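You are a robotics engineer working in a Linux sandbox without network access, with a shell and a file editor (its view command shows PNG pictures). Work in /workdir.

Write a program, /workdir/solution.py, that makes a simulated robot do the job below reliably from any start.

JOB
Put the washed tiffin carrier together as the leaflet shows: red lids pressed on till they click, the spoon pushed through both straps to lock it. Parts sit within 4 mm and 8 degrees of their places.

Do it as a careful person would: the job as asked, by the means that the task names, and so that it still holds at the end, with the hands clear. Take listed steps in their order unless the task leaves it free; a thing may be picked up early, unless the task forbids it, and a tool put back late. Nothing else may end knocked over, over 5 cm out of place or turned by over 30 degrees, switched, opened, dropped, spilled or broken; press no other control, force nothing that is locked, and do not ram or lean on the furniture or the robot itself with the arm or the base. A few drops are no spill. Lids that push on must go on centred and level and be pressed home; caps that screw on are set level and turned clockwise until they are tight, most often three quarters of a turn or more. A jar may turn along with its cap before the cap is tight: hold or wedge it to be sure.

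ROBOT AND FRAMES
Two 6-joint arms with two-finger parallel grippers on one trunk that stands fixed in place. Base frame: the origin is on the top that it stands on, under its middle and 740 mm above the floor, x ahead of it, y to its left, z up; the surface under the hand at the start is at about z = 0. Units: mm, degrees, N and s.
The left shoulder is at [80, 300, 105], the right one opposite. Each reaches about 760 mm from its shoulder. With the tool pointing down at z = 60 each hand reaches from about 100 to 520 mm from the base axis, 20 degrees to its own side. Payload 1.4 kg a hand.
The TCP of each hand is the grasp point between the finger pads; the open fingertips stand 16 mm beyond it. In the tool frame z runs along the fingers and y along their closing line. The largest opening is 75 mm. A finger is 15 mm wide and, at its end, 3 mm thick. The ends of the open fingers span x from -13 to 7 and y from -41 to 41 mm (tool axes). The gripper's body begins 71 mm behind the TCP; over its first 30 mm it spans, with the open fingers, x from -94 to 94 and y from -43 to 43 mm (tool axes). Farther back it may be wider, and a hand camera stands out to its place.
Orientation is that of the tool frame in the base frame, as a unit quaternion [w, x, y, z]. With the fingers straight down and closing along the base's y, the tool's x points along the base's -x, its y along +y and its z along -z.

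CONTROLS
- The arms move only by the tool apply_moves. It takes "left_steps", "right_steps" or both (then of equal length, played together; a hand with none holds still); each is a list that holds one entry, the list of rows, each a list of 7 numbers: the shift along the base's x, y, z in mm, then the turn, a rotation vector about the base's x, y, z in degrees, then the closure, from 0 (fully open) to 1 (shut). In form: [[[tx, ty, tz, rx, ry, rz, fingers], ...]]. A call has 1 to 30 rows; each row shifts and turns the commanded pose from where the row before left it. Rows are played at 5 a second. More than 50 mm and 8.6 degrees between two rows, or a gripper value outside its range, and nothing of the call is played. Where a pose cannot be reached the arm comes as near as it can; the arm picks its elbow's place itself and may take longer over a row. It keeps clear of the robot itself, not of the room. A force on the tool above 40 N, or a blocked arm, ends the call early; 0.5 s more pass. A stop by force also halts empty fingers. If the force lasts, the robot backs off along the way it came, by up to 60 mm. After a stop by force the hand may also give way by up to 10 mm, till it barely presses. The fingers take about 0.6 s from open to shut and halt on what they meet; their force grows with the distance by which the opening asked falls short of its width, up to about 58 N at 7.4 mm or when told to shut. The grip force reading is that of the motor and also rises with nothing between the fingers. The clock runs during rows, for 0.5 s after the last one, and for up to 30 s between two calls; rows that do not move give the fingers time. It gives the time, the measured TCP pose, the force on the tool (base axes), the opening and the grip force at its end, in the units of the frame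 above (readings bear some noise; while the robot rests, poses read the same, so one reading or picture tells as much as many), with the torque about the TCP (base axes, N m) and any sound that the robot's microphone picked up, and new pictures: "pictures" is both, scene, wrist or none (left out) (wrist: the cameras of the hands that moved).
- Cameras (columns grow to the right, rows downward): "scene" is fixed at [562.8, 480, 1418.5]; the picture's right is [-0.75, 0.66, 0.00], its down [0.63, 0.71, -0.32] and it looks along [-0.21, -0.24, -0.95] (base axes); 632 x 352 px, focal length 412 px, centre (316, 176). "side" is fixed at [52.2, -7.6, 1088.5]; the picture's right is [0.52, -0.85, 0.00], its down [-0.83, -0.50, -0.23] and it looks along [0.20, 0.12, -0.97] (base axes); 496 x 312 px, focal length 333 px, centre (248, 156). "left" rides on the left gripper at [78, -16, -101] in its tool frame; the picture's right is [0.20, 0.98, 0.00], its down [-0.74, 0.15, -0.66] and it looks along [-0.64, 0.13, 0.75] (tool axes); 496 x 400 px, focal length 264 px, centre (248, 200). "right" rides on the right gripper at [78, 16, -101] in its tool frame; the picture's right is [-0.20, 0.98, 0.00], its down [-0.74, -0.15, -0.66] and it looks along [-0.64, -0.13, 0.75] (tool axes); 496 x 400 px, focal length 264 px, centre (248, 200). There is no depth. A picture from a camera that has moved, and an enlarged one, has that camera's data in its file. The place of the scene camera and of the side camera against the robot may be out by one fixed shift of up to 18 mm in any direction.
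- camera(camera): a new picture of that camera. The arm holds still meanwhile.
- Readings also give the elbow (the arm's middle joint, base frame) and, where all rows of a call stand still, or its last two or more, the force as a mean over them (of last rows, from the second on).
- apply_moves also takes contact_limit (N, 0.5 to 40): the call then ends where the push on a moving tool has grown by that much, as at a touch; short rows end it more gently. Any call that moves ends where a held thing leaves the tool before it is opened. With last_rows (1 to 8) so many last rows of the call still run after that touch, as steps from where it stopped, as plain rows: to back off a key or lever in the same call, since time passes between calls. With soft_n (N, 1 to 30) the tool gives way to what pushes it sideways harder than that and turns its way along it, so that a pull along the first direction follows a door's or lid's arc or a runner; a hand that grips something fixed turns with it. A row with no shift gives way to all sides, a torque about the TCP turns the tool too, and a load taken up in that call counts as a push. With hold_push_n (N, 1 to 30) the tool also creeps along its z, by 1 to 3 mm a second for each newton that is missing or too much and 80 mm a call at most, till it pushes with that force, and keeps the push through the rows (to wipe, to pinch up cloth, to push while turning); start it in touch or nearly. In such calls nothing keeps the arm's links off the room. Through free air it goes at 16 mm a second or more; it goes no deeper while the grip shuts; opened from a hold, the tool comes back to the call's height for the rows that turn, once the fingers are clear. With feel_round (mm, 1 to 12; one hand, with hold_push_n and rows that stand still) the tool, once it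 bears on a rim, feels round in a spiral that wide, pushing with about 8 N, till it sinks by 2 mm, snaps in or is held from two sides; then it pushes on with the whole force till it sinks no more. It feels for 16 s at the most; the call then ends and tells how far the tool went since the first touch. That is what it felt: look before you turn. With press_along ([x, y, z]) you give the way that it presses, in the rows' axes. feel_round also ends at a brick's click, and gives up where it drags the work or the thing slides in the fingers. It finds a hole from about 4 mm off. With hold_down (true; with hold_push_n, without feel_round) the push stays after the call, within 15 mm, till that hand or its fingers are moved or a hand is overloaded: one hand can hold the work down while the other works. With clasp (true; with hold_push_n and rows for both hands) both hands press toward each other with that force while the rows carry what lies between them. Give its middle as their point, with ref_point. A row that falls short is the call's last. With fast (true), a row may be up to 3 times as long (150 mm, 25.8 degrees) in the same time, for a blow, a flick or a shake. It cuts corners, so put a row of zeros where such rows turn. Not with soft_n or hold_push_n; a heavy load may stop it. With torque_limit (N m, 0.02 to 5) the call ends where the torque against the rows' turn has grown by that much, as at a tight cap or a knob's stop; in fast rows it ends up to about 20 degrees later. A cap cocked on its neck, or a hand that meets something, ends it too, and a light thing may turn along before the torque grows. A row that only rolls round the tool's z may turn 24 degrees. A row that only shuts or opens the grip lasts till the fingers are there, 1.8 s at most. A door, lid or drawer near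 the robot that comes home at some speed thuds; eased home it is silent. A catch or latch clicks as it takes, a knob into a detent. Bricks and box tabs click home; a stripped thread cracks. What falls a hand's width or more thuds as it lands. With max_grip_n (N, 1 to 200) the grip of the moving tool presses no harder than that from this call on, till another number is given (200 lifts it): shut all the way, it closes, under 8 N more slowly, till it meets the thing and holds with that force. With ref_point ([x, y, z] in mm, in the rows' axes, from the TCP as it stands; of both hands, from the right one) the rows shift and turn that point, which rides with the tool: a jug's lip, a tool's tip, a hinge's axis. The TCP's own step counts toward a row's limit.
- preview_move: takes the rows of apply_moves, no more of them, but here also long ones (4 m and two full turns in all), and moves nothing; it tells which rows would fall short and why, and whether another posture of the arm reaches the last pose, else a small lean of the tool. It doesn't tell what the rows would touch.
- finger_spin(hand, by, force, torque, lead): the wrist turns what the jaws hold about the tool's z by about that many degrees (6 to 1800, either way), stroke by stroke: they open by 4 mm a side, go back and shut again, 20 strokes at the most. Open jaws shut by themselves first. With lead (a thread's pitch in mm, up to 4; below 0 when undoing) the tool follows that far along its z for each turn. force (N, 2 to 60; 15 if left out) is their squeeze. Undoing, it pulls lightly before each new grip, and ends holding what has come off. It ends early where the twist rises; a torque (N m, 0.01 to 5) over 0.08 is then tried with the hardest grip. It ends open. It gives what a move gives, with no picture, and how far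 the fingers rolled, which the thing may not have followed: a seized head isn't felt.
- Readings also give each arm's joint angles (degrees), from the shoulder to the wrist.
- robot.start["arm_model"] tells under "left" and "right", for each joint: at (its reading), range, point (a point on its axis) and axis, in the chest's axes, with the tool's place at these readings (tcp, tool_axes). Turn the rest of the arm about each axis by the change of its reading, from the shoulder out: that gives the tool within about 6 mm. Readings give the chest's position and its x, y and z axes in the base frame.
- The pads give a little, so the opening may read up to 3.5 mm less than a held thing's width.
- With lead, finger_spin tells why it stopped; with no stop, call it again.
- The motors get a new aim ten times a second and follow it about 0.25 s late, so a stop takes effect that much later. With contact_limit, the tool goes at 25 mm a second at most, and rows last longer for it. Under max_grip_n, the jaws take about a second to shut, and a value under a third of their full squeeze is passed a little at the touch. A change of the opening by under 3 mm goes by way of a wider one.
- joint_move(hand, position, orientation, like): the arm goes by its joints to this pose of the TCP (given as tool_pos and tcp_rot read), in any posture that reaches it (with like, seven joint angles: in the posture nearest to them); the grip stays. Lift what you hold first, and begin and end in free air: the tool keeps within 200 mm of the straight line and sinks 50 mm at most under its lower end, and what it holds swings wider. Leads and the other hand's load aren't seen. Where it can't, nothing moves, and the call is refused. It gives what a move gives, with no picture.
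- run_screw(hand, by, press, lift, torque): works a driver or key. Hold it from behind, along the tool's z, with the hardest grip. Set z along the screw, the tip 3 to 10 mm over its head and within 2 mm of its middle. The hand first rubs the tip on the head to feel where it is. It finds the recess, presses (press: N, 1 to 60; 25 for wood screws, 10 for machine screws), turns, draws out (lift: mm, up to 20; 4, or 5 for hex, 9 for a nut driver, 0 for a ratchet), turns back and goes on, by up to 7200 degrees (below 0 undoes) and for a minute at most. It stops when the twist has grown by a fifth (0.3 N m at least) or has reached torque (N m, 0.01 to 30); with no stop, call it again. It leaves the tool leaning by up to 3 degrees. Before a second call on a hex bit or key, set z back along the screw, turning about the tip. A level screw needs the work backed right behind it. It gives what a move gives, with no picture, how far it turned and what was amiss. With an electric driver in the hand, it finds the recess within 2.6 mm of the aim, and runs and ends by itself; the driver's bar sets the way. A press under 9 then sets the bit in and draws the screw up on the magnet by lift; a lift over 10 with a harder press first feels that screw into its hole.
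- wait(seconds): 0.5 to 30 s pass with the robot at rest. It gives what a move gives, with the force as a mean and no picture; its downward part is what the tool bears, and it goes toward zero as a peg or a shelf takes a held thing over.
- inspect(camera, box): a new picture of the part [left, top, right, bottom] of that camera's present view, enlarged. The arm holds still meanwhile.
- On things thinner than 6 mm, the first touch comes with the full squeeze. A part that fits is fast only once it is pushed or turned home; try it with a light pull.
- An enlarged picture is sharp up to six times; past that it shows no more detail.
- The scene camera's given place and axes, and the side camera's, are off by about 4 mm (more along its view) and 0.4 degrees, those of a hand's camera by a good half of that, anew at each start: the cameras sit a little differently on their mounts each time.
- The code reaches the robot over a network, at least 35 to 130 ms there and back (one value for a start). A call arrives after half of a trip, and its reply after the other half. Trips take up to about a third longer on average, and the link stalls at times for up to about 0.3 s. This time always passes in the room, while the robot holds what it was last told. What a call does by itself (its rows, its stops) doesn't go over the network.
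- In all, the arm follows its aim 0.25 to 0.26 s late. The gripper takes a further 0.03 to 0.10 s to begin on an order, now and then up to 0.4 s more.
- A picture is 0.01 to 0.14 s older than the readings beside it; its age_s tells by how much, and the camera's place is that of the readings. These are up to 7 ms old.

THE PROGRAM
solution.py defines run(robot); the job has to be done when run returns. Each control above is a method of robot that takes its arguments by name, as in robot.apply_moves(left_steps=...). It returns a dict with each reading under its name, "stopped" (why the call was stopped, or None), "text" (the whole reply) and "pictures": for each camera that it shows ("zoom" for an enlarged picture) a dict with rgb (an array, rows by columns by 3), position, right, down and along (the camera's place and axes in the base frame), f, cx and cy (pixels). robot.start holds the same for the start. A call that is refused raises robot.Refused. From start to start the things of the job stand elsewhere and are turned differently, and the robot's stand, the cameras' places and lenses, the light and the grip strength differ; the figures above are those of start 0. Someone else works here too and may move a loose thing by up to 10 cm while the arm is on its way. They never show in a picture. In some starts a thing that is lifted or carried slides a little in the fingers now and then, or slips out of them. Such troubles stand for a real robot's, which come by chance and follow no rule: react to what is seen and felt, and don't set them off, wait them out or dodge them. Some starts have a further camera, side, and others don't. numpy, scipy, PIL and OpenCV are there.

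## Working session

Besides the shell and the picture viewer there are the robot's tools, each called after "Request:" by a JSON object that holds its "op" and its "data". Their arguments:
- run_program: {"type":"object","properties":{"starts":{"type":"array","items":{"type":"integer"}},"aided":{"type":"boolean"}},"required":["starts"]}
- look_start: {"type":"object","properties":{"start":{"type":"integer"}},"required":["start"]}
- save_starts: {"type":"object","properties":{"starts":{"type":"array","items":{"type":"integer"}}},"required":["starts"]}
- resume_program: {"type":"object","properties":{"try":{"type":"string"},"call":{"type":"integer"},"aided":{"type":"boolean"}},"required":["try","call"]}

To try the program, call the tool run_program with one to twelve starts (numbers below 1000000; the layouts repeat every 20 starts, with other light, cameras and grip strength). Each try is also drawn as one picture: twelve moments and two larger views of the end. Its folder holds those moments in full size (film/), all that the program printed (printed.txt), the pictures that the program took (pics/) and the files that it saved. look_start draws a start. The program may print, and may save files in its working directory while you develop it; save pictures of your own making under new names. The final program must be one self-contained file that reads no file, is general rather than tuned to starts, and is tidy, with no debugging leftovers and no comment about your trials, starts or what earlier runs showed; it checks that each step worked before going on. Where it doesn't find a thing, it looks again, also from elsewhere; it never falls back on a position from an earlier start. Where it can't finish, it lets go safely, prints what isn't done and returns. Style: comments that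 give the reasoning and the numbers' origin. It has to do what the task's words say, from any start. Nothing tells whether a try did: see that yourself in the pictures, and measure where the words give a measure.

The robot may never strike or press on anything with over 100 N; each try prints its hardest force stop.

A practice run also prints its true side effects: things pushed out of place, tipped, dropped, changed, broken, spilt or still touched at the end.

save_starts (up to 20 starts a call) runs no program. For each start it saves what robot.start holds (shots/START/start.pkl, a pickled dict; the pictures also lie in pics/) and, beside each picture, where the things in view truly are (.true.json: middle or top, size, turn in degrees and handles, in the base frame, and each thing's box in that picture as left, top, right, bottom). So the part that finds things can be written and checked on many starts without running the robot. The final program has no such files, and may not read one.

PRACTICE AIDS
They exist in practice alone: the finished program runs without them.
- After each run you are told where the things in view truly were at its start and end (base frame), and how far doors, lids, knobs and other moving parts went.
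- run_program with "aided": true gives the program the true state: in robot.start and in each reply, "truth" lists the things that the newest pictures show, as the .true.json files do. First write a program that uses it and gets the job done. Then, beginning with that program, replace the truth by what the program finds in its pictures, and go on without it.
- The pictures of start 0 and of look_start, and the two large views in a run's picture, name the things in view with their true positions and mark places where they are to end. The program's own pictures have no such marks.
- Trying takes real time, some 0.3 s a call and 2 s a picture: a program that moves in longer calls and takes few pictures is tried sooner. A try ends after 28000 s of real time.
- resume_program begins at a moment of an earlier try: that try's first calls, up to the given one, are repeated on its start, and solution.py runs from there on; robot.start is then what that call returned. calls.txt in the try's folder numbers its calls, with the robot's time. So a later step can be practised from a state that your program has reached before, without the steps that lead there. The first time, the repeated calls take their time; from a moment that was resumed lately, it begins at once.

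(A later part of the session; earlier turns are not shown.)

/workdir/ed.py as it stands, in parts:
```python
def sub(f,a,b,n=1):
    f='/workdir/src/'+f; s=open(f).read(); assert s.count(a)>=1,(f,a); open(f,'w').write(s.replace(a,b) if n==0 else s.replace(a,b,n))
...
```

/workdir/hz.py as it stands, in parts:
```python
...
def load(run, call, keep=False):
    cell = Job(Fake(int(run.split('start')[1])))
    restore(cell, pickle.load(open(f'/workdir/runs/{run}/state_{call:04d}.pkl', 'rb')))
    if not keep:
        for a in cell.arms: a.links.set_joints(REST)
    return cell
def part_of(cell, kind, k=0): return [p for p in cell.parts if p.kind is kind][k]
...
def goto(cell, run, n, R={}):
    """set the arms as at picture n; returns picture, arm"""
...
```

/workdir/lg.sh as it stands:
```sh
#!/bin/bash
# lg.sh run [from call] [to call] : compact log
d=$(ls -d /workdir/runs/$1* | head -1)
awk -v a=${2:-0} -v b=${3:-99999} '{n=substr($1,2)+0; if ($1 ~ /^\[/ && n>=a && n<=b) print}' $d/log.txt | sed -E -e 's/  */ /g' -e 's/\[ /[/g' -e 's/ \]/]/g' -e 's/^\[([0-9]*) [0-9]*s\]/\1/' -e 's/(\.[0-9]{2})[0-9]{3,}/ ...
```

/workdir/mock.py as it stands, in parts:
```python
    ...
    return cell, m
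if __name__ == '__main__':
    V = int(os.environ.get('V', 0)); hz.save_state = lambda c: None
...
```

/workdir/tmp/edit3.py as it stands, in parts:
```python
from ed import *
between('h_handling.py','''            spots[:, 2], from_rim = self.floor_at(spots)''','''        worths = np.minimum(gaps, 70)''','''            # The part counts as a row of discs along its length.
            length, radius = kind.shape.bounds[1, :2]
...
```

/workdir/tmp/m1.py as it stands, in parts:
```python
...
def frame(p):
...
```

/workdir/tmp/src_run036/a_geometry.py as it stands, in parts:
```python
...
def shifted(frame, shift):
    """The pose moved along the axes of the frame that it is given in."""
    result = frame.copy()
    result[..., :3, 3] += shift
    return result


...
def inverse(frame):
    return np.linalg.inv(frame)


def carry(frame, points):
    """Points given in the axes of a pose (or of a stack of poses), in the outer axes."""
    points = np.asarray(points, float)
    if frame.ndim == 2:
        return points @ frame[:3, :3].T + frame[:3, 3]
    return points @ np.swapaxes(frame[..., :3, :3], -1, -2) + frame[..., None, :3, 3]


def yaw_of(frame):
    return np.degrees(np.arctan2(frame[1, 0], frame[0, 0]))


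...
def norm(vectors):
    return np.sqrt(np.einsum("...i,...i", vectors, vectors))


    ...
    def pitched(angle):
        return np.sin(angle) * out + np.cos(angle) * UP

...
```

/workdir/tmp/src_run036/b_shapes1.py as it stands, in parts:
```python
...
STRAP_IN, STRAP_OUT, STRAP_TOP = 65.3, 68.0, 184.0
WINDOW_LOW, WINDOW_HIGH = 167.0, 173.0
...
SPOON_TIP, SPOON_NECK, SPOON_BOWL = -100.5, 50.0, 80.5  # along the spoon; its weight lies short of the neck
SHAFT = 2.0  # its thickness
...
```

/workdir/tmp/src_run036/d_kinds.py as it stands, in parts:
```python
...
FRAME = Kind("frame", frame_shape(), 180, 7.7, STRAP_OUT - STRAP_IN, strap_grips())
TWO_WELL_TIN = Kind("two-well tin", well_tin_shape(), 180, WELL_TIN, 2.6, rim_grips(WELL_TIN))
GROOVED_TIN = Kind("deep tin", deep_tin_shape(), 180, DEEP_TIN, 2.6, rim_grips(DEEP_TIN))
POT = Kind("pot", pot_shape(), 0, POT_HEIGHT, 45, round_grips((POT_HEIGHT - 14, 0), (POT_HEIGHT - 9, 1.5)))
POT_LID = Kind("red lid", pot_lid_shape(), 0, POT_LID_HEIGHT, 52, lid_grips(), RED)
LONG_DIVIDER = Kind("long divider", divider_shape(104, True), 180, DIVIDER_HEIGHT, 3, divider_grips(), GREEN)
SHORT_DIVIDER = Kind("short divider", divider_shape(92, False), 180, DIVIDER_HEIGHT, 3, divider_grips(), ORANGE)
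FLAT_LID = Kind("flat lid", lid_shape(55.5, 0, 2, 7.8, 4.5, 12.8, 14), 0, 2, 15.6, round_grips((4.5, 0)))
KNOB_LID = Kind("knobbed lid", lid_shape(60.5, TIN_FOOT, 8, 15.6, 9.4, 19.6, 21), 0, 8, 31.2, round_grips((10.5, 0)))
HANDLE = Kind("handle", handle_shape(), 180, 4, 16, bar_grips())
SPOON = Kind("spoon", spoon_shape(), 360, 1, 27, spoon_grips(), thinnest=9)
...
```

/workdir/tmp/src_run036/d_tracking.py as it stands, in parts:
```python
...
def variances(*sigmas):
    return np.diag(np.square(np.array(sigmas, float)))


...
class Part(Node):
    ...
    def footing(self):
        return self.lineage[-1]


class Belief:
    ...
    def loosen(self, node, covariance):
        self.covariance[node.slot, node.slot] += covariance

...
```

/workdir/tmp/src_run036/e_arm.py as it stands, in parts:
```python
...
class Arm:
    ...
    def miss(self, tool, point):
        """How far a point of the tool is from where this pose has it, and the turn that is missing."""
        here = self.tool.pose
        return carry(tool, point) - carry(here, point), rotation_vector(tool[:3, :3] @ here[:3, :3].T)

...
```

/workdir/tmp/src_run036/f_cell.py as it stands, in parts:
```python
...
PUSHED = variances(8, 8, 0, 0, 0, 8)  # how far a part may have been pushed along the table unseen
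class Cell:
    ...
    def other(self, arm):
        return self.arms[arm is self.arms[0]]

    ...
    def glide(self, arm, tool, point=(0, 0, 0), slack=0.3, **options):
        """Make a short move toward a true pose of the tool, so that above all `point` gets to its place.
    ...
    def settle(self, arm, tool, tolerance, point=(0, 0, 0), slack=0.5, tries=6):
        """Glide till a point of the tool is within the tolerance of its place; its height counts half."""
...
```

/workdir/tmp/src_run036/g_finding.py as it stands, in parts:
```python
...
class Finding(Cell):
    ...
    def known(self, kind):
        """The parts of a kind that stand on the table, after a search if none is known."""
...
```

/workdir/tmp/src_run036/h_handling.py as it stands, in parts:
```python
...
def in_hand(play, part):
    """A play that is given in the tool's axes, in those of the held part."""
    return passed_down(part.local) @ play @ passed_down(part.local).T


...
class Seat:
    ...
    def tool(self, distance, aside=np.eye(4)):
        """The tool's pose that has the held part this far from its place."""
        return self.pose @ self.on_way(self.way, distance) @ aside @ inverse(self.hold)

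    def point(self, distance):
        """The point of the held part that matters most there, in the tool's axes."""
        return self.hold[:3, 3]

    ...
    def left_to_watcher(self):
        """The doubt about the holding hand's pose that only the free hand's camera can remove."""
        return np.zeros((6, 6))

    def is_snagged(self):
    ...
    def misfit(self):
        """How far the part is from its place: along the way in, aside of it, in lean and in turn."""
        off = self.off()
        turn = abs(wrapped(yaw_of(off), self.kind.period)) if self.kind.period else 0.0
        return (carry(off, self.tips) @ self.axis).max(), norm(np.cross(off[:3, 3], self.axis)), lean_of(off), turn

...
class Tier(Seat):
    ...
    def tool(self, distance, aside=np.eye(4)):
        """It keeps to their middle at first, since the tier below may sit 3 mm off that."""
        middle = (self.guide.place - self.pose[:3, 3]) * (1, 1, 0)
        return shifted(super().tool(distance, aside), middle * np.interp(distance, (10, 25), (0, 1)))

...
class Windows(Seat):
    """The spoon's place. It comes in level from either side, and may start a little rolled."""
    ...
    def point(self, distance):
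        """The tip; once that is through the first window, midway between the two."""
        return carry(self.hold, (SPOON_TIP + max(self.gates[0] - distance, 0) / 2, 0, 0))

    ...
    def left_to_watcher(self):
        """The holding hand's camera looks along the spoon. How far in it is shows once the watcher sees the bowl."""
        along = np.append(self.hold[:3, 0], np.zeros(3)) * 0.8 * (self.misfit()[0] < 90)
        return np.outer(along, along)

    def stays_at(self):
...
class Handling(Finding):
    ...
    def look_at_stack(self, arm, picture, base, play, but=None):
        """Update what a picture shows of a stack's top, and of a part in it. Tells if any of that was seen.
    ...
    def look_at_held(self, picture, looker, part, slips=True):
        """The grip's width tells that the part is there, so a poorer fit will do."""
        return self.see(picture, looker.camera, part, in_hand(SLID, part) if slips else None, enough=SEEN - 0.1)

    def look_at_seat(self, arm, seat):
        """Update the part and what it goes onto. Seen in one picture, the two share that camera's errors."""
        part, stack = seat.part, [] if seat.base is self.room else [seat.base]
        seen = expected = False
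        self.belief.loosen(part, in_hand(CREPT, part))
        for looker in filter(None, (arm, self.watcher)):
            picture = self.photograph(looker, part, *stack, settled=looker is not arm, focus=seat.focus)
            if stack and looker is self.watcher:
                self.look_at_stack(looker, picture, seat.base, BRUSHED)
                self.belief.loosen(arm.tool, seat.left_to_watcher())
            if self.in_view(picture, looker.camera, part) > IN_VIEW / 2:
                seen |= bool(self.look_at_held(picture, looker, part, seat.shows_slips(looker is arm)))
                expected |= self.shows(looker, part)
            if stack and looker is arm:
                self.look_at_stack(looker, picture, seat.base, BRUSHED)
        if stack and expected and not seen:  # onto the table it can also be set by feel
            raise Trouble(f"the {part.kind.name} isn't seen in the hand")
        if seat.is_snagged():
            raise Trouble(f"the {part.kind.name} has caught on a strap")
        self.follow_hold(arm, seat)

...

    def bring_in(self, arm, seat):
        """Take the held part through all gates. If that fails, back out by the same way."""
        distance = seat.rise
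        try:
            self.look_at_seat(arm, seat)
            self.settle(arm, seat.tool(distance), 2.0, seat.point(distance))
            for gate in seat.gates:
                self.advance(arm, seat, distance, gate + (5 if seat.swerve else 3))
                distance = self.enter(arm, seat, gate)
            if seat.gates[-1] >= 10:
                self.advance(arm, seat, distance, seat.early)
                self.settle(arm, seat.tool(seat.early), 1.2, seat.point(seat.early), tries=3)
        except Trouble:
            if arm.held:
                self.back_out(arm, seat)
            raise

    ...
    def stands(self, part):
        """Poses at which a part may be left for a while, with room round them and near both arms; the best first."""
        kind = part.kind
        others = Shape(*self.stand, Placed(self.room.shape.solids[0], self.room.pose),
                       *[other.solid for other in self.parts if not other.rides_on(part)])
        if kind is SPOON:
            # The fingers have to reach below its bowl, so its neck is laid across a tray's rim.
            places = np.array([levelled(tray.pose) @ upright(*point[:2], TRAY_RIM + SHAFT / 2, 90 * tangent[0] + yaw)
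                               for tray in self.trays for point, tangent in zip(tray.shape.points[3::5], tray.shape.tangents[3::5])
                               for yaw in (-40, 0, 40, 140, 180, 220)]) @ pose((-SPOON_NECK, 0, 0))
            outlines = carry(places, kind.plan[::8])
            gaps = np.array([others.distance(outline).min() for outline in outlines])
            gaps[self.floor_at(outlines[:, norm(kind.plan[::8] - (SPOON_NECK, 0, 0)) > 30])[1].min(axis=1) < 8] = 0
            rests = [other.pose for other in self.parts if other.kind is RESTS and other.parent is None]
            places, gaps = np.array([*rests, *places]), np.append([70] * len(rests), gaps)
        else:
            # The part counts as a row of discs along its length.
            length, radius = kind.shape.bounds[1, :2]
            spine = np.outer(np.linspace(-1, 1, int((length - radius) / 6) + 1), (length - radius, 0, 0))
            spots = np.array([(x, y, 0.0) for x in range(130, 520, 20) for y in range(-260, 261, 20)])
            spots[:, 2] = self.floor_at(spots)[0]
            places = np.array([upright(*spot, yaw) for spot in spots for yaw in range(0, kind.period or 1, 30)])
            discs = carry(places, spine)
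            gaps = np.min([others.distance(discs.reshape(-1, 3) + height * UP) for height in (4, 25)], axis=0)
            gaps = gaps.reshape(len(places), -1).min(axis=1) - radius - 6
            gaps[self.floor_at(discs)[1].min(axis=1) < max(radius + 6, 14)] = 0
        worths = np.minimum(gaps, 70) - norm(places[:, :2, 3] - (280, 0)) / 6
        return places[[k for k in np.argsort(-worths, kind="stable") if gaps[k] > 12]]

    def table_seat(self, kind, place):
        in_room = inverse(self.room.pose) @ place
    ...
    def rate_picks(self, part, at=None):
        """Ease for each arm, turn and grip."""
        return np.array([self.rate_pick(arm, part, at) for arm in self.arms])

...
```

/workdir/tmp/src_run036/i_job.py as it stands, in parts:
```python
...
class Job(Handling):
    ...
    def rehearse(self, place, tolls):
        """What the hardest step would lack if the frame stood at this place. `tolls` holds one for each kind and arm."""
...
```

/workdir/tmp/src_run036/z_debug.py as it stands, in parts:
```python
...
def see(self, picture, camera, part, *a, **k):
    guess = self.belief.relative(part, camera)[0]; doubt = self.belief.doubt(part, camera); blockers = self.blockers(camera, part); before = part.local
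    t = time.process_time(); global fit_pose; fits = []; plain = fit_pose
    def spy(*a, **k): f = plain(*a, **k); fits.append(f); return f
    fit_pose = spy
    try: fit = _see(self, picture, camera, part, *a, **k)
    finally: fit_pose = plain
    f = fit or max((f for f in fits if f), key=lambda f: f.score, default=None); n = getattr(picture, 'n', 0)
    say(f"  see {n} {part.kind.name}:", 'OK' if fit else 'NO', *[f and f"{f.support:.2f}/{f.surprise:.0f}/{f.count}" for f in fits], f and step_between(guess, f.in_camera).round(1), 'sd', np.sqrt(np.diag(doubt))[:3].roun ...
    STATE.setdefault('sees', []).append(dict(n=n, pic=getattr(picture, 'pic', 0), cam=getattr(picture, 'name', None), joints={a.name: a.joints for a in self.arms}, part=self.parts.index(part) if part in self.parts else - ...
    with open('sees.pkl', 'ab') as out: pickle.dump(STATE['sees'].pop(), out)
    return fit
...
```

```bash
cd /workdir && export OMP_NUM_THREADS=1 PYTHONPATH=/workdir:$PYTHONPATH; sed -n 60,130p src/d_tracking.py; cat > tmp/spoon_replay.py <<'E'
from hz import *
import hz, sys, re
hz.say = lambda *a: None
def replay(run, which=0, most=9):
    L = open(f'/workdir/runs/{run}/log.txt').read().split('\n'); num = lambda l: int(l[1:].split()[0])
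    k0 = next(k for k, l in enumerate(L) if 'PUT spoon' in l)
    w = [k for k in range(k0, len(L)) if '] watch' in L[k]][which]
    p = max(k for k in range(k0, w) if 'PLACE' in L[k]); call = num(L[p]); name = L[p].split()[3]
    end = next((k for k in range(w, len(L)) if 'PLACE' in L[k] or 'after' in L[k] or 'TROUBLE' in L[k]), len(L))
    way = int([l for l in L[p:w] if ' way ' in l][-1].split()[3])
    cell = load(run, call, True); arm = next(a for a in cell.arms if a.name == name); frame = part_of(cell, FRAME)
    gates = [strap - SPOON_TIP - Windows.HOME for strap in (STRAP_OUT, -STRAP_IN)]
    seat = Windows(SPOON, frame, (0, 0, WINDOW_LOW + SHAFT / 2), gates, 1.5, gates[0] + 22, early=0.1)
    seat.part = arm.held; seat.choice = way; seat.hold = seat.rated_hold = seat.part.local; cell.follow_hold = lambda *a: None
    ns = lambda a, b: sorted({int(l.split()[3]) for l in L[a:b] if ']   see ' in l})
    first = ns(p, w); pic, a = goto(cell, run, first[0]); cell.look_at_held(pic, a, seat.part)
    for n in first[1:]: pic, a = goto(cell, run, n); cell.look_at_stack(a, pic, frame, PUSHED)
    cell.watcher = cell.other(arm); queue = ns(w, end); out = []
    enters = {num(l): ' '.join(l.split()[3:6]) for l in L[w:end] if ' enter ' in l}
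    cell.photograph = lambda *a, **k: goto(cell, run, queue.pop(0))[0]
    plain = cell.see; res = []
    def see(picture, camera, part, *a, **k):
        f = plain(picture, camera, part, *a, **k)
        if part is seat.part: res.append(f'{f.support:.2f}/{f.surprise:.0f}' if f else 'NO')
        return f
    cell.see = see
    while len(queue) > 1 and len(out) < most:
        n = queue[1]; res.clear()
        if n != queue[0] + 1: queue.pop(0); continue
        try: cell.look_at_seat(arm, seat)
        except Trouble: res.append('TROUBLE')
        tip = carry(inverse(frame.pose) @ seat.part.pose, (SPOON_TIP, 0, 0)) - (0, 0, 170)
        out.append(f"  {n} tip {tip.round(1)} {' '.join(res)} {enters.get(n, '')}")
    return out
if __name__ == '__main__':
    for run in sys.argv[1:]:
        print(run); print('\n'.join(replay(run, int(os.environ.get('WHICH', 0)), int(os.environ.get('MOST', 9)))), flush=True)
E
time python3 tmp/spoon_replay.py 036_start103 036_start107 032_start76 036_start99
```

```text
        homes = mounts @ tool_pose(self.side, self.home + trials[:, :6])
        mounts = shifted(mounts, trials[:, 6:9] + tool_pose(self.side, self.home)[:3, 3] - homes[:, :3, 3])
        tools = mounts @ tool_pose(self.side, joints + trials[:, :6])
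        self.offsets, self.mount, self.local = self.errors[:6], mounts[0], tools[0]
        steps = inverse(tools[0]) @ tools[1:]
        self._sway = np.hstack([steps[:, :3, 3], rotation_vector(steps)]).T / 0.01

    def own_sway(self):
        return self._sway

    def correct(self, step):
        self.errors = self.errors + step
        self.set_joints(self.joints)


class Part(Node):
    def __init__(self, kind, parent, local):
        super().__init__(parent, local)
        self.kind, self.shape = kind, kind.shape
        self.confirmed = False  # whether a hand's camera has seen it from close by
        self.seat = None  # where it was last left

    @property
    def solid(self):
        return Placed(self.shape, self.pose)

    @property
    def lineage(self):
        """The part, and one after the other the parts that it stands on."""
        return [self] + (self.parent.lineage if isinstance(self.parent, Part) else [])

    @property
    def footing(self):
        return self.lineage[-1]


class Belief:
    """The joint uncertainty of all nodes."""

    def __init__(self):
        self.nodes, self.covariance = [], np.zeros((0, 0))

    def add(self, node, *sigmas):
        size = len(self.covariance)
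        node.slot = slice(size, size + len(sigmas))
        self.covariance = np.pad(self.covariance, (0, len(sigmas)))
        self.nodes.append(node)
        self.loosen(node, variances(*sigmas))
        return node

    def loosen(self, node, covariance):
        self.covariance[node.slot, node.slot] += covariance

    def sway(self, node):
        """The step of a node's pose in the base frame for each error of the state."""
        if node is None:
            return np.zeros((6, len(self.covariance)))
        result = passed_down(node.local) @ self.sway(node.parent)
        if node.slot:
            result[:, node.slot] += node.own_sway()
        return result

    def relative(self, node, base):
        """A node's pose in the axes of another, and the sway of that."""
        local = node.pose if base is None else inverse(base.pose) @ node.pose
        return local, self.sway(node) - passed_down(local) @ self.sway(base)

    def doubt(self, node, base):
        sway = self.relative(node, base)[1]
        return sway @ self.covariance @ sway.T

036_start103
  1482 tip [89.1  0.5 -4.1] 0.90/11 NO 
  1487 tip [71.4 -1.1 -2.7] 0.91/2 NO 
  1498 tip [70.8 -0.9 -3.6] 0.88/1 NO 156.2 0 True
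  1502 tip [72.   0.1 -0. ] 0.91/1 NO 
  1513 tip [70.4 -0.5 -3.5] 0.93/1 NO 156.2 1 True
  1517 tip [72.1  0.6 -0.3] 0.92/1 NO 
  1523 tip [70.6 -0.5 -3.7] 0.91/1 NO 
036_start107
  1122 tip [-85.5   2.1   2.2] 0.81/12 NO 
  1127 tip [-70.2  -0.8  -0.8] 0.78/3 NO 
  1135 tip [-68.8  -0.4  -4.6] 0.86/1 NO 156.2 0 True
  1139 tip [-69.6   0.1   2.6] 0.87/0 NO 
  1150 tip [-58.6   1.1   2.4] 0.88/2 NO 156.2 1 False
  1154 tip [-41.9  -2.4  -0.2] 0.86/1 0.64/25 
  1158 tip [-22.4   1.2   1.8] 0.85/1 0.64/17 
  1162 tip [-6.6  1.6 -0.2] 0.75/1 0.62/7 
  1166 tip [9.7 0.7 0.9] 0.71/1 0.63/3 
032_start76
  1006 tip [91.4  4.2  0.9] 0.82/3 0.91/7 
  1011 tip [74.  -0.2 -3.9] 0.77/2 0.90/2 
  1024 tip [73.5 -1.3 -2.6] 0.80/1 0.93/9 156.2 0 False
  1028 tip [67.9  1.1  4.9] 0.72/1 0.94/0 
  1041 tip [67.7  1.  -1.8] 0.73/2 0.92/6 156.2 1 False
  1045 tip [67.4 -0.1 -1.7] 0.82/6 0.90/11 
036_start99
  1096 tip [-87.6   0.7   2.3] 0.79/9 0.74/3 
  1101 tip [-72.9   2.1  -0.6] 0.85/4 0.78/4 
  1112 tip [-60.4  -0.4  -0.2] 0.77/1 0.79/5 156.2 0 False
  1116 tip [-42.8  -1.3  -0.1] 0.76/0 0.79/2 
  1120 tip [-26.2  -1.6   0.1] 0.76/1 0.82/2 
  1124 tip [-7.2 -1.5 -0.3] 0.72/1 0.80/4 
  1128 tip [10.4 -0.1  0.6] NO 0.85/5 
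  1132 tip [26.7 -1.5 -0.2] 0.52/0 0.85/2 
  1136 tip [44.9 -1.8 -0.2] 0.58/1 0.81/1 
real	1m17.009s
user	1m1.938s
sys	0m1.328s
```

```bash
cd /workdir && export OMP_NUM_THREADS=1 PYTHONPATH=/workdir:$PYTHONPATH; python3 - <<'E'
from ed import *
sub('h_handling.py','''        """The doubt about the holding hand's pose that only the free hand's camera can remove."""
        return np.zeros((6, 6))
''','''        """The doubts that only the free hand's camera can remove: about the holding hand's pose, and about the hold."""
        return np.zeros((2, 6, 6))
''')
sub('h_handling.py','''        """The holding hand's camera looks along the spoon. How far in it is shows once the watcher sees the bowl."""
        along = np.append(self.hold[:3, 0], np.zeros(3)) * 0.8 * (self.misfit()[0] < 90)
        return np.outer(along, along)
''','''        """The holding hand's camera looks along the spoon, so it hardly tells how far in it is, or how it is pitched.

        The watcher tells the first once it sees the bowl, and the second best while the whole shaft is outside.
        """
        distance = self.misfit()[0]
        along = np.append(self.hold[:3, 0], np.zeros(3)) * 0.8 * (distance < 90)
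        return np.outer(along, along), variances(0, 0, 0, 0, 1.5 if distance > self.gates[0] - 10 else 0.4, 0)
''')
sub('h_handling.py','''                self.belief.loosen(arm.tool, seat.left_to_watcher())
''','''                of_hand, of_hold = seat.left_to_watcher()
                self.belief.loosen(arm.tool, of_hand)
                self.belief.loosen(part, in_hand(of_hold, part))
''')
E
(MOST=14 python3 tmp/spoon_replay.py 036_start103 036_start107 > tmp/r1.txt & MOST=14 python3 tmp/spoon_replay.py 032_start76 036_start99 > tmp/r2.txt; wait); cat tmp/r1.txt tmp/r2.txt
```

```text
036_start103
  1482 tip [87.9  1.8  6.1] 0.90/11 0.84/9 
  1487 tip [69.8 -0.5 10.8] 0.93/21 0.88/1 
  1498 tip [68.6 -0.7 10.6] 0.95/15 0.89/1 156.2 0 True
  1502 tip [69.9  0.  15.1] 0.94/8 0.85/3 
  1513 tip [67.8 -0.5 13.2] 0.93/3 0.83/1 156.2 1 True
  1517 tip [69.6  0.5 16.2] 0.92/4 0.78/0 
  1523 tip [67.7 -0.6 13.8] 0.91/2 0.78/0 
036_start107
  1122 tip [-86.9   1.4  -2.5] 0.81/12 0.81/13 
  1127 tip [-72.5  -1.6  -5.3] 0.84/1 0.86/1 
  1135 tip [-70.5  -0.4  -7.7] 0.89/4 0.89/1 156.2 0 True
  1139 tip [-71.8   0.3  -1.3] 0.91/1 0.82/1 
  1150 tip [-60.8   0.6  -1.2] 0.90/0 0.79/4 156.2 1 False
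  1154 tip [-43.5  -1.6  -1.5] 0.87/0 0.74/2 
  1158 tip [-23.9   1.3   1.1] 0.86/1 0.67/6 
  1162 tip [-7.9  1.5 -1.7] 0.83/1 0.69/9 
  1166 tip [ 8.3  0.7 -0.4] 0.71/1 0.66/7 
  1170 tip [27.6 -1.9 -1. ] 0.59/2 0.68/8 
  1174 tip [44.6 -0.9 -2.1] 0.57/0 0.71/5 
  1178 tip [61.6 -1.5 -1.2] NO 0.73/5 
  1181 tip [61.5 -1.9 -1.7] 0.54/1 0.73/2 
  1191 tip [70.8 -0.2 -1.9] 0.67/1 0.81/7 22.900000000000002 0 False
032_start76
  1006 tip [91.   4.4  1.3] 0.82/3 0.91/4 
  1011 tip [73.6  0.1 -3.4] 0.76/2 0.89/1 
  1024 tip [73.2 -1.1 -2.4] 0.79/2 0.92/8 156.2 0 False
  1028 tip [67.7  1.2  4.9] 0.72/1 0.93/0 
  1041 tip [67.4  1.1 -1.4] 0.72/2 0.90/2 156.2 1 False
  1045 tip [67.4  0.7 -1. ] 0.82/6 0.90/6 
036_start99
  1096 tip [-87.4   0.7   2. ] 0.79/9 0.74/3 
  1101 tip [-73.3   2.2  -0.7] 0.85/3 0.79/6 
  1112 tip [-60.6  -0.2  -0.1] 0.77/1 0.78/3 156.2 0 False
  1116 tip [-42.9  -1.2  -0.5] 0.76/0 0.81/2 
  1120 tip [-26.3  -1.4  -0.1] 0.77/1 0.82/0 
  1124 tip [-7.3 -0.9 -0.3] 0.71/1 0.80/1 
  1128 tip [10.4  0.2  0.5] NO 0.86/4 
  1132 tip [26.6 -1.2 -0.1] 0.52/0 0.86/1 
  1136 tip [44.8 -1.6 -0.2] 0.59/1 0.82/2 
  1140 tip [63.1 -2.4  0.5] 0.53/0 0.83/5 
  1143 tip [62.8 -2.5 -0.1] 0.54/1 0.82/3 
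  1152 tip [73.7  0.  -1. ] NO 0.84/2 
```

```bash
cd /workdir && export OMP_NUM_THREADS=1 PYTHONPATH=/workdir:$PYTHONPATH; ls runs/036_start103 | grep state | head -3; cat > tmp/site.py <<'E'
from hz import *
import hz, time
cell = load('036_start103', 57); frame = part_of(cell, FRAME); tolls = {}
for kind in (TWO_WELL_TIN, GROOVED_TIN, KNOB_LID, LONG_DIVIDER, SHORT_DIVIDER, HANDLE, SPOON):
    takes = cell.rate_picks(cell.known(kind)[0]).max(axis=(1, 2)) > 0
    tolls[kind] = np.where(takes, 0, 6 if kind.circle else 0.5)
last = []
hz.say = lambda *a: last.append(a)
S = cell.stands(frame); print(len(S))
print([(k, *s[:2, 3].round().astype(int).tolist()) for k, s in enumerate(S) if round(yaw_of(s)) == 90])
for k, s in enumerate(S[:90]):
    if k < 18 or round(yaw_of(s)) not in (90, 60, 120): continue
    last.clear(); l = cell.rehearse(s, tolls); print(k, s[:2, 3], round(yaw_of(s)), round(l, 1), [round(float(a[2]), 2) for a in last if a[0] == 'watch'], last[-1][3].round(1), cell.rate_picks(frame, s).max().round(1), flush=True)
E
time python3 tmp/site.py
```

```text
state_0057.pkl
state_0077.pkl
state_0102.pkl
137
[(0, 210, 140), (10, 230, 140), (15, 210, 160), (23, 230, 160), (35, 250, 160), (37, 250, 140), (48, 270, 160), (52, 190, 140), (53, 290, 160), (64, 310, 160), (69, 350, 160), (73, 270, 140), (76, 330, 160), (81, 190, 160), (82, 330, -100), (97, 290, 140), (108, 350, -100), (111, 350, 140), (114, 310, 140), (117, 330, 140), (120, 170, 140), (122, 370, 160), (124, 370, 140), (125, 130, 0), (135, 170, 160)]
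22 [210. 160.] 120 8.0 [0.38, 0.06] [ 0.  -3.2 -3.4  0.3  0.  -1.2  8.  -4.  -3.8 -3.4 -0.6] 12.0
23 [230. 160.] 90 3.6 [0.21, 0.38, 1.13] [ 0.   3.6 -2.3  0.3  0.  -1.6  0.  -4.  -3.8 -3.2 -2.   0. ] 12.0
24 [230. 160.] 60 8.0 [0.38, 0.42, -9.0] [ 0.   3.6  1.8  0.8  0.  -1.6  0.  -3.8 -3.8 -3.2 -1.5  8. ] 12.0
28 [250. 140.] 60 0.3 [0.36, 0.42, 1.31] [ 0.  -2.4 -2.4  0.3  0.  -1.6  0.  -4.  -3.8 -3.2 -1.5  0. ] 12.0
32 [250. 160.] 120 9.7 [0.38, 0.08] [ 0.  -3.2 -3.4  0.3  0.  -1.6  8.  -4.  -3.8 -3.4  9.7] 12.0
34 [250. 160.] 60 0.5 [0.38, 0.42, 0.41] [ 0.  -2.4 -2.4  0.5  0.  -1.6  0.  -3.8 -3.8 -3.2 -1.5  0. ] 12.0
35 [250. 160.] 90 0.3 [0.36, 0.38, 0.32] [ 0.  -0.8 -3.2  0.3  0.  -1.6  0.  -4.  -3.8 -3.2 -2.   0. ] 12.0
37 [250. 140.] 90 0.3 [0.36, 0.38, 1.13] [ 0.  -2.4 -3.4  0.3  0.  -1.6  0.  -4.  -3.8 -3.2 -2.   0. ] 12.0
41 [250. 140.] 120 9.7 [0.38, 0.08] [ 0.  -3.2 -3.4  0.3  0.  -1.6  8.  -4.  -3.8 -3.4  9.7] 12.0
43 [270. 160.] 120 9.7 [0.38, 0.08] [ 0.  -3.2 -3.4  0.3  0.  -1.6  8.  -4.  -3.8 -3.4  9.7] 12.0
45 [270. 160.] 60 0.5 [0.44, 0.42, 0.51] [ 0.  -2.4 -2.4  0.5  0.  -1.6  0.  -3.8 -3.8 -3.2 -1.5  0. ] 12.0
48 [270. 160.] 90 0.3 [0.36, 0.38, 1.29] [ 0.  -3.2 -3.2  0.3  0.  -1.6  0.  -4.  -3.8 -2.9 -2.   0. ] 12.0
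49 [190. 140.] 120 8.0 [0.03] [ 0.  -3.2 -3.4  0.3  8.  -1.6 -4.  -3.8 -3.4 -0.6] 12.0
50 [290. 160.] 120 10.2 [0.44, 0.08] [ 0.  -3.2 -3.4  0.3  0.  -1.6  8.  -4.  -3.8 -3.4 10.2] 12.0
51 [290. 160.] 60 0.5 [0.44, 0.42, 1.01] [ 0.  -1.9 -2.4  0.5  0.  -1.6  0.  -3.8 -3.8 -3.2 -2.   0. ] 12.0
52 [190. 140.] 90 8.0 [-0.19] [ 0.   2.8 -2.3 -0.2  8.  -1.6 -4.  -3.8 -3.6 -2. ] 2.0
53 [290. 160.] 90 0.3 [0.36, 0.38, 1.34] [ 0.  -3.2 -3.2  0.3  0.  -1.6  0.  -4.  -3.8 -2.9 -2.   0. ] 12.0
58 [310. 160.] 120 10.5 [0.44, 0.07] [ 0.  -3.2 -3.4  0.3  0.  -1.6  8.  -4.  -3.8 -3.4 10.5] 12.0
60 [270. 140.] 60 0.3 [0.36, 0.42, 1.31] [ 0.  -2.4 -2.4  0.3  0.  -1.6  0.  -4.  -3.8 -3.2 -1.5  0. ] 12.0
61 [350. 160.] 60 8.0 [0.05] [ 0.  -2.4 -2.4  2.9  8.  -1.6 -4.  -3.8 -2.9 -2. ] 12.0
62 [190. 140.] 60 8.0 [-0.09] [ 0.   2.8  2.8 -0.2  8.  -1.6 -4.  -3.8 -3.6 -1.5] 12.0
63 [310. 160.] 60 1.0 [0.39, 0.42, 1.13] [ 0.  -0.5 -2.4  1.   0.  -1.6  0.  -3.8 -3.8 -2.9 -2.   0. ] 12.0
64 [310. 160.] 90 0.3 [0.42, 0.23, 1.34] [ 0.  -3.2 -3.2  0.3  0.  -1.6  0.  -4.  -3.8 -2.9 -2.   0. ] 12.0
68 [350. 160.] 120 10.1 [0.44, 0.07] [ 0.  -3.2 -3.4  0.3  0.  -1.6  8.  -4.  -3.8 -3.4 10.1] 12.0
69 [350. 160.] 90 0.3 [0.42, 0.23, 1.34] [ 0.  -3.2 -3.2  0.3  0.  -1.6  0.  -4.  -3.8 -1.7 -1.9  0. ] 12.0
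71 [330. 160.] 60 8.0 [0.05] [ 0.  -2.4 -2.4  1.4  8.  -1.6 -3.8 -3.8 -2.9 -2. ] 12.0
72 [190. 160.] 60 8.0 [-9.0] [ 0.   3.3  3.6  1.8  8.  -1.6 -3.8 -3.8 -3.2 -2. ] 12.0
73 [270. 140.] 90 0.3 [0.36, 0.38, 1.29] [ 0.  -3.2 -3.4  0.3  0.  -1.6  0.  -4.  -3.8 -3.2 -2.   0. ] 12.0
74 [330. 160.] 120 10.2 [0.44, 0.07] [ 0.  -3.2 -3.4  0.3  0.  -1.6  8.  -4.  -3.8 -3.4 10.2] 12.0
75 [270. 140.] 120 10.2 [0.38, 0.08] [ 0.  -3.2 -3.4  0.3  0.  -1.6  8.  -4.  -3.8 -3.4 10.2] 12.0
76 [330. 160.] 90 0.3 [0.42, 0.23, 1.34] [ 0.  -3.2 -3.2  0.3  0.  -1.6  0.  -4.  -3.8 -2.9 -2.   0. ] 12.0
81 [190. 160.] 90 8.0 [0.21, 0.38, -9.0] [ 0.   3.6 -2.3  0.3  0.  -1.6  0.  -4.  -3.8 -3.2 -2.   8. ] 3.0
82 [ 330. -100.] 90 0.0 [0.36, 0.23, 1.34] [ 0.  -3.2 -2.8 -0.2  0.  -1.6  0.  -3.2 -3.1 -3.2 -2.   0. ] 12.0
86 [ 330. -100.] 120 2.3 [0.4, 0.42, 1.13] [ 0.  -2.4 -2.4  2.3  0.  -1.6  0.  -2.4 -3.1 -2.7 -2.   0. ] 12.0
real	1m2.648s
user	0m58.127s
sys	0m0.105s
```

```bash
cd /workdir; W=150 ./lg.sh 036_start90 | grep -v "glide\| see " | awk '$1>360 && $1<770' | cut -c1-150; W=150 ./lg.sh 036_start91 | grep -B14 -A3 "TROUBLE" | cut -c1-150
```

```text
364 enter 6 0 True [1.09 0.68 0.3 0.09] [-0.68 -0.08 1.09 0.3 -0.05 0.09]
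370 after True [0.17 0.2 0.49 0.54]
370 PUT long divider cpu 46 MB 248
370 fetch long divider left lack inf seat [-0.52 -inf] [498.5 -179.41 4.] tilt 0.0 [-30. 0. 34.]
370 move long divider right 0.0 [170. 60. 0.] 59.99 0
370 PICK right long divider
387 width 2.0
387 PLACE right long divider
389 way 0 0 12.0
415 after True [-0.01 0.77 0.03 0.04]
415 fetch long divider left lack 0.0 seat [-0.54 -inf] [169.72 59.95 -0.01] tilt 15.99 [20.48 -0. 35.31]
415 PICK left long divider
432 width 1.6
432 PLACE left long divider
434 way 0 0 -0.73
437 way 0 0 -0.92
439 watch 59 0.54
460 enter 26.0 0 False [23.27 0.11 1.57 0.2] [0. -0.11 21.87 -0.28 1.54 0.2]
477 enter 26.0 1 True [23.76 1.27 0.85 0.1] [-1.22 -0.36 23.13 -0.48 0.7 -0.1]
495 enter 26.0 2 True [24.95 1.31 1.14 0.29] [-1.28 0.29 24.01 -0.45 1.04 -0.28]
509 enter 26.0 3 True [25.05 1. 1.07 0.1] [-0.99 0.15 24.25 -0.59 0.89 -0.1]
513 slid [-0.57 0.12 0.84 0.37 3.06 0.46]
516 TROUBLE the long divider has slid too far in the hand
520 PLACE left long divider
523 TROUBLE the long divider sits badly in the hand
523 PLACE left long divider
525 way 0 0 12.0
552 after True [-0.03 1.49 0.11 0.31]
552 fetch long divider left lack 0.0 seat [-0.48 -inf] [170.44 59.18 -0.03] tilt 9.99 [31.56 -0. 34.97]
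552 PICK left long divider
568 width 2.0
568 PLACE left long divider
570 way 0 0 2.46
574 way 0 0 2.47
576 watch 57 0.55
595 enter 26.0 0 True [25.6 1.36 0.5 0.32] [-1.07 -0.83 25.49 -0.48 0.12 -0.32]
613 enter 26.0 1 False [19.76 1.19 0.53 0.21] [-0.7 -0.96 19.44 -0.39 0.36 0.21]
626 after True [-0.28 0.28 0.14 0.22]
626 PUT short divider cpu 89 MB 248
626 fetch short divider right lack 7.04 seat [9.49 0.95] [447.62 -179.28 4.] tilt 42.0 [-24.02 0. 34.57]
626 move short divider right 0.0 [170. 60. 0.] 59.99 0
626 PICK right short divider
644 width 2.3
644 PLACE right short divider
646 way 0 0 12.0
672 after True [-0.02 0.64 0.06 0.05]
672 fetch short divider left lack 0.0 seat [9.49 1.02] [170.49 60.09 -0.02] tilt 20.00 [25.08 -0. 35.43]
672 PICK left short divider
689 width 1.6
689 PLACE left short divider
691 way 0 0 11.15
694 way 0 0 11.17
695 watch 44 0.42
717 enter 26.0 0 True [27.89 2.65 0.87 0.22] [-2.62 0.4 27.21 0.14 0.86 0.22]
734 enter 26.0 1 False [19.36 0.41 0.21 0.1] [0.25 0.33 19.2 0.07 0.2 -0.1]
753 enter 14.0 0 False [8.54 0.44 0.33 0.04] [-0.4 0.18 8.28 -0.04 0.33 0.04]
764 after True [-0. 0.06 0.02 0.07]
764 PUT flat lid cpu 116 MB 248
764 fetch flat lid left lack 0.0 seat [4.29 -0.11] [470.76 -24.47 4.06] tilt 30.0 [-4.4 -0.94 21.86]
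764 PICK left flat lid
893 see 893 pot: OK 0.87/2/128 [0.8 -1.4 0.2 0. 0. 0.] sd [1.3 1.3 0.7]
893 after True [0.09 1.18 0.06 0.]
893 PUT red lid cpu 119 MB 256
893 fetch red lid right lack 6.92 seat [3.21 -3.71] [94.86 164.73 0.] tilt 46.0 [2. -6.16 18.65]
893 move red lid right 0.0 [350. -40. 4.] 0.0 0
893 PICK right red lid
898 see 898 red lid: OK 0.98/1/128 [0.7 -0.6 -0.9 -0.1 -0. -0.] sd [1.6 1.6 1.1]
899 glide r z=79.9 miss [-0.5 0.1 0.3] 0.1 F [-0. 1. 1.] 
900 glide r z=65.2 miss [-1. 0.6 -0.7] 0.2 F [-0. 2. 1.] 
901 glide r z=50.4 miss [-0.4 0.4 -1.3] 0.1 F [-0. -1. 3.] 
902 glide r z=35.7 miss [-0. 0.7 0.5] 0.2 F [-1. -0. 2.] 
904 see 904 red lid: OK 0.96/2/128 [-0.7 0. -0.4 0. 0.1 -0.] sd [0.6 0.8 0.9]
905 reply {'right hand out of reach, approached as far as the arm can': 'row 2 (row 2: the arm would meet the other arm; short by 5.0 mm and 0.0 degre
905 glide r z=22.9 miss [-0.5 -1.3 -5.1] 0.2 F [0. -0. 2.] right hand out of reach, approached as far as the arm can
905 TROUBLE the fingers met something on their way to the red lid
907 glide r z=47.0 miss [0.2 -2.2 3.9] 0.8 F [-0. 1. -2.] 
908 glide r z=67.0 miss [0.2 -0.8 3.1] 0.2 F [0. 1. -2.] 
908 fetch red lid right lack 6.92 seat [3.22 -3.71] [468.3 -279.22 4.] tilt 46.0 [-0.68 6.44 18.65]
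--
988 glide l z=122.5 miss [-1.1 0.7 -2.3] 0.5 F [0. -2. 9.] 
993 glide l z=173.3 miss [-2. 1.3 -1.6] 0.4 F [-4. 2. -2.] 
994 glide l z=203.3 miss [-1.4 0.8 -0.5] 0.4 F [-3. 3. -3.] 
994 PUT red lid cpu 128 MB 256
994 fetch red lid left lack 5.72 seat [1.67 -4.31] [95.35 164.44 -0.05] tilt 20.00 [-2.49 1.81 19.93]
994 move red lid right 0.0 [350. -40. 4.] 0.0 0
994 PICK right red lid
999 see 999 red lid: OK 0.99/1/128 [0.5 0.3 -0.3 -0. -0. -0.] sd [0.9 0.9 0.9]
1000 glide r z=65.1 miss [-0. 0.1 -0.3] 0.1 F [-0. -0. 2.] 
1001 glide r z=50.4 miss [0.2 0.1 -1.2] 0.4 F [-0. -1. 2.] 
1002 glide r z=35.7 miss [0.1 0.8 -1.] 0.4 F [-0. -0. 2.] 
1004 see 1004 red lid: OK 0.95/4/128 [-1.1 -0.1 -0.1 0.1 0.2 0.] sd [0.6 0.7 0.8]
1005 reply {'right hand out of reach, approached as far as the arm can': 'row 2 (row 2: the arm would meet the other arm; short by 4.0 mm and 0.0 degr
1005 glide r z=22.8 miss [-1.1 0.5 -3.] 0.3 F [0. 2. 1.] right hand out of reach, approached as far as the arm can
1005 TROUBLE the fingers met something on their way to the red lid
1007 glide r z=44.4 miss [0.3 -2.6 3.] 0.8 F [1. 0. -3.] 
1008 glide r z=64.4 miss [-0.1 -2.9 2.4] 0.7 F [-1. 0. -3.] 
1008 fetch red lid left lack 5.74 seat [1.67 -4.32] [95.34 164.54 -0.08] tilt 20.00 [-2.49 1.81 19.93]
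```

```bash
cd /workdir && export OMP_NUM_THREADS=1 PYTHONPATH=/workdir:$PYTHONPATH; python3 - <<'E'
from ed import *
sub('h_handling.py','''    def bring_in(self, arm, seat):
''','''    def centre(self, arm, seat, distance):
        """Draw a part back to the middle of its seat; pressed down, it slides away from the soft arm.

        What is left over adds up from tier to tier, so it also goes up to a millimetre toward the frame's axis.
        """
        drift = (seat.base.footing.place - seat.base.place) * (1, 1, 0)
        goal = shifted(seat.tool(distance + 0.5), drift / max(norm(drift), 1))
        for _ in range(3):
            if norm(arm.miss(goal, seat.point(0))[0][:2]) > 0.7:
                self.glide(arm, goal, seat.point(0), seat.slack)

    def bring_in(self, arm, seat):
''')
sub('h_handling.py','''                self.settle(arm, seat.tool(seat.early), 1.2, seat.point(seat.early), tries=3)
''','''                self.settle(arm, seat.tool(seat.early), 1.2, seat.point(seat.early), tries=3)
            elif not seat.clicks and seat.base is not self.room:
                self.centre(arm, seat, distance)
''')
sub('h_handling.py','''        worths = np.minimum(gaps, 70) - norm(places[:, :2, 3] - (280, 0)) / 6
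''','''        worths = np.minimum(gaps, 70) - norm(places[:, :2, 3] - (280, 0)) / 6
        if kind is FRAME:  # with a strap to the left and one to the right, either hand can push the spoon from its own side
            worths -= 80 * np.abs(places[:, 0, 0])
''')
E
cat > e14.py <<'E'
_put2 = Job.put
def put2(self, seat):
    if seat.kind in (POT_LID, LONG_DIVIDER, SHORT_DIVIDER, FLAT_LID) or (seat.kind is POT and (seat.base.parent.kind is not FRAME or seat.offset[1] > 0)): return seat.base
    return _put2(self, seat)
Job.put = put2
E
cat e9.py >> e14.py; (python3 mock.py 3 12 > tmp/m1.txt 2>&1 & python3 mock.py 5 7 > tmp/m2.txt 2>&1; wait); grep -v "^   watch" tmp/m1.txt tmp/m2.txt | cut -c1-150; grep -B4 "^3 DONE" tmp/m1.txt; ./build.sh e14.py
```

```text
tmp/m1.txt:   move frame left 0.5 [250. 160.   0.] 90.0 4
tmp/m1.txt:   move long divider right 0.0 [330. -20.   4.] 90.0 0
tmp/m1.txt:   move short divider right 0.0 [330. -20.   4.] 90.0 0
tmp/m1.txt:   move pot right 0.0 [350.   0.   4.] 0.0 0
tmp/m1.txt:   move pot right 0.0 [350.   0.   4.] 0.0 0
tmp/m1.txt:3 DONE calls 921 pics 215 robot s 1150 cpu 48
tmp/m1.txt:   move long divider right 0.0 [330. -40.   4.] 90.0 0
tmp/m1.txt:   move short divider right 0.0 [330. -20.   4.] 90.0 0
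tmp/m1.txt:   move red lid right 0.0 [350. -20.   4.] 0.0 0
tmp/m1.txt:   move red lid right 0.0 [350. -20.   4.] 0.0 0
tmp/m1.txt:   move handle right 0.0 [350. -60.   4.] 90.0 0
tmp/m1.txt:   move spoon right 0.0 [292.14  21.7   11.  ] 130.0 1
tmp/m1.txt:12 DONE calls 937 pics 218 robot s 1199 cpu 52
tmp/m2.txt:   move frame right 0.3 [290. 140.   0.] 90.0 0
tmp/m2.txt:   move pot right 0.0 [350. -20.   4.] 0.0 0
tmp/m2.txt:   move long divider right 0.0 [350. -40.   4.] 60.0 1
tmp/m2.txt:   move short divider right 0.0 [350. -20.   4.] 60.0 0
tmp/m2.txt:   move pot right 0.0 [350. -20.   4.] 0.0 0
tmp/m2.txt:   move pot right 0.0 [350. -20.   4.] 0.0 0
tmp/m2.txt:5 DONE calls 955 pics 221 robot s 1217 cpu 47
tmp/m2.txt:   move red lid right 0.3 [210. 160.   4.] 0.0 0
tmp/m2.txt:   move spoon right 0.0 [ 212.14 -131.3    11.  ] 130.0 0
tmp/m2.txt:7 DONE calls 835 pics 195 robot s 1096 cpu 51
   watch 33 0.4
   move pot right 0.0 [350.   0.   4.] 0.0 0
   move pot right 0.0 [350.   0.   4.] 0.0 0
   watch 10 1.1
3 DONE calls 921 pics 215 robot s 1150 cpu 48
2962 solution.py
```

Request:
{"op": "run_program", "data": {"starts": [103,107]}}

```text
start 103: the program ran to its end; ended at 806 s after 639 calls; force stops 0; side effects: none; picture: runs/037_start103/film.png
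truly, at the start (base frame, mm): tiffin frame middle [229.0, 152.0, 92.0], turned 3.0 degrees; two-well tin middle [290.0, 330.0, 28.0], turned -50.0 degrees; pickle pot middle [579.0, -146.0, 15.0], turned -58.0 degrees; pickle pot middle [586.0, -272.0, 15.0], turned 15.0 degrees; two-well tin middle [290.0, 490.0, 28.0], turned -50.0 degrees; pickle pot middle [57.0, -89.0, 15.0], turned 162.0 degrees; pickle pot middle [494.0, -279.0, 19.0], turned 7.0 degrees; deep grooved tin middle [450.0, 330.0, 33.0], turned -50.0 degrees; long divider middle [495.0, -180.0, 18.0], turned -90.0 degrees; short divider middle [445.0, -180.0, 18.0], turned -90.0 degrees; flat inner lid middle [468.0, -25.0, 11.0], turned -90.0 degrees; black-knobbed lid middle [450.0, 490.0, 15.0], turned -90.0 degrees; carrying handle middle [336.0, -362.0, 28.0], turned 169.0 degrees; locking spoon middle [235.0, -90.0, 14.0], turned -90.0 degrees; pickle pot lid middle [475.0, 125.0, 5.0], turned 172.0 degrees; pickle pot lid middle [319.0, 24.0, 9.0], turned 104.0 degrees
truly, at the end (base frame, mm): tiffin frame middle [270.0, 160.0, 92.0], turned 90.0 degrees; two-well tin middle [271.0, 159.0, 28.0], turned -89.0 degrees; pickle pot middle [579.0, -146.0, 15.0], turned -58.0 degrees; pickle pot middle [586.0, -272.0, 15.0], turned 15.0 degrees; two-well tin middle [271.0, 160.0, 124.0], turned -90.0 degrees; pickle pot middle [299.0, 160.0, 23.0], turned -24.0 degrees; pickle pot middle [494.0, -279.0, 19.0], turned 7.0 degrees; deep grooved tin middle [271.0, 159.0, 76.0], turned -90.0 degrees; long divider middle [495.0, -180.0, 18.0], turned -90.0 degrees; short divider middle [445.0, -180.0, 18.0], turned -90.0 degrees; flat inner lid middle [468.0, -25.0, 11.0], turned -90.0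 degrees; black-knobbed lid middle [271.0, 159.0, 152.0], turned -156.0 degrees; carrying handle middle [271.0, 161.0, 191.0], turned -90.0 degrees; locking spoon middle [270.0, 147.0, 167.0], turned -89.0 degrees; pickle pot lid middle [475.0, 125.0, 5.0], turned 172.0 degrees; pickle pot lid middle [319.0, 24.0, 9.0], turned 104.0 degrees
Amiss: the two-well tin isn't where it was.
The tiffin carrier is put together and locked.

start 107: the program ran to its end; ended at 784 s after 670 calls; force stops 0; side effects: none; picture: runs/037_start107/film.png
truly, at the start (base frame, mm): tiffin frame middle [282.0, 1.0, 92.0], turned -89.0 degrees; two-well tin middle [240.0, 180.0, 28.0], turned -50.0 degrees; pickle pot middle [130.0, -42.0, 15.0], turned 19.0 degrees; pickle pot middle [245.0, -213.0, 19.0], turned -90.0 degrees; two-well tin middle [240.0, 340.0, 28.0], turned -50.0 degrees; pickle pot middle [89.0, -147.0, 15.0], turned 17.0 degrees; pickle pot middle [569.0, -273.0, 15.0], turned -119.0 degrees; deep grooved tin middle [400.0, 180.0, 33.0], turned -50.0 degrees; long divider middle [445.0, -330.0, 18.0], turned -90.0 degrees; short divider middle [395.0, -330.0, 18.0], turned -90.0 degrees; flat inner lid middle [418.0, -175.0, 11.0], turned -90.0 degrees; black-knobbed lid middle [400.0, 340.0, 15.0], turned -90.0 degrees; carrying handle middle [352.0, -522.0, 28.0], turned -177.0 degrees; locking spoon middle [185.0, -240.0, 14.0], turned -90.0 degrees; pickle pot lid middle [261.0, -135.0, 9.0], turned -22.0 degrees; pickle pot lid middle [1.0, -139.0, 5.0], turned -10.0 degrees
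truly, at the end (base frame, mm): tiffin frame middle [282.0, 1.0, 92.0], turned -89.0 degrees; two-well tin middle [283.0, 0.0, 28.0], turned -89.0 degrees; pickle pot middle [314.0, 0.0, 23.0], turned 146.0 degrees; pickle pot middle [245.0, -213.0, 19.0], turned -90.0 degrees; two-well tin middle [283.0, 0.0, 124.0], turned -89.0 degrees; pickle pot middle [89.0, -147.0, 15.0], turned 17.0 degrees; pickle pot middle [569.0, -273.0, 15.0], turned -119.0 degrees; deep grooved tin middle [283.0, 0.0, 76.0], turned -89.0 degrees; long divider middle [445.0, -330.0, 18.0], turned -90.0 degrees; short divider middle [395.0, -330.0, 18.0], turned -90.0 degrees; flat inner lid middle [418.0, -175.0, 11.0], turned -90.0 degrees; black-knobbed lid middle [284.0, -1.0, 152.0], turned -179.0 degrees; carrying handle middle [282.0, 0.0, 191.0], turned -89.0 degrees; locking spoon middle [284.0, -9.0, 168.0], turned -89.0 degrees; pickle pot lid middle [261.0, -135.0, 9.0], turned -22.0 degrees; pickle pot lid middle [1.0, -139.0, 5.0], turned -10.0 degrees
The tiffin carrier is put together and locked.
```

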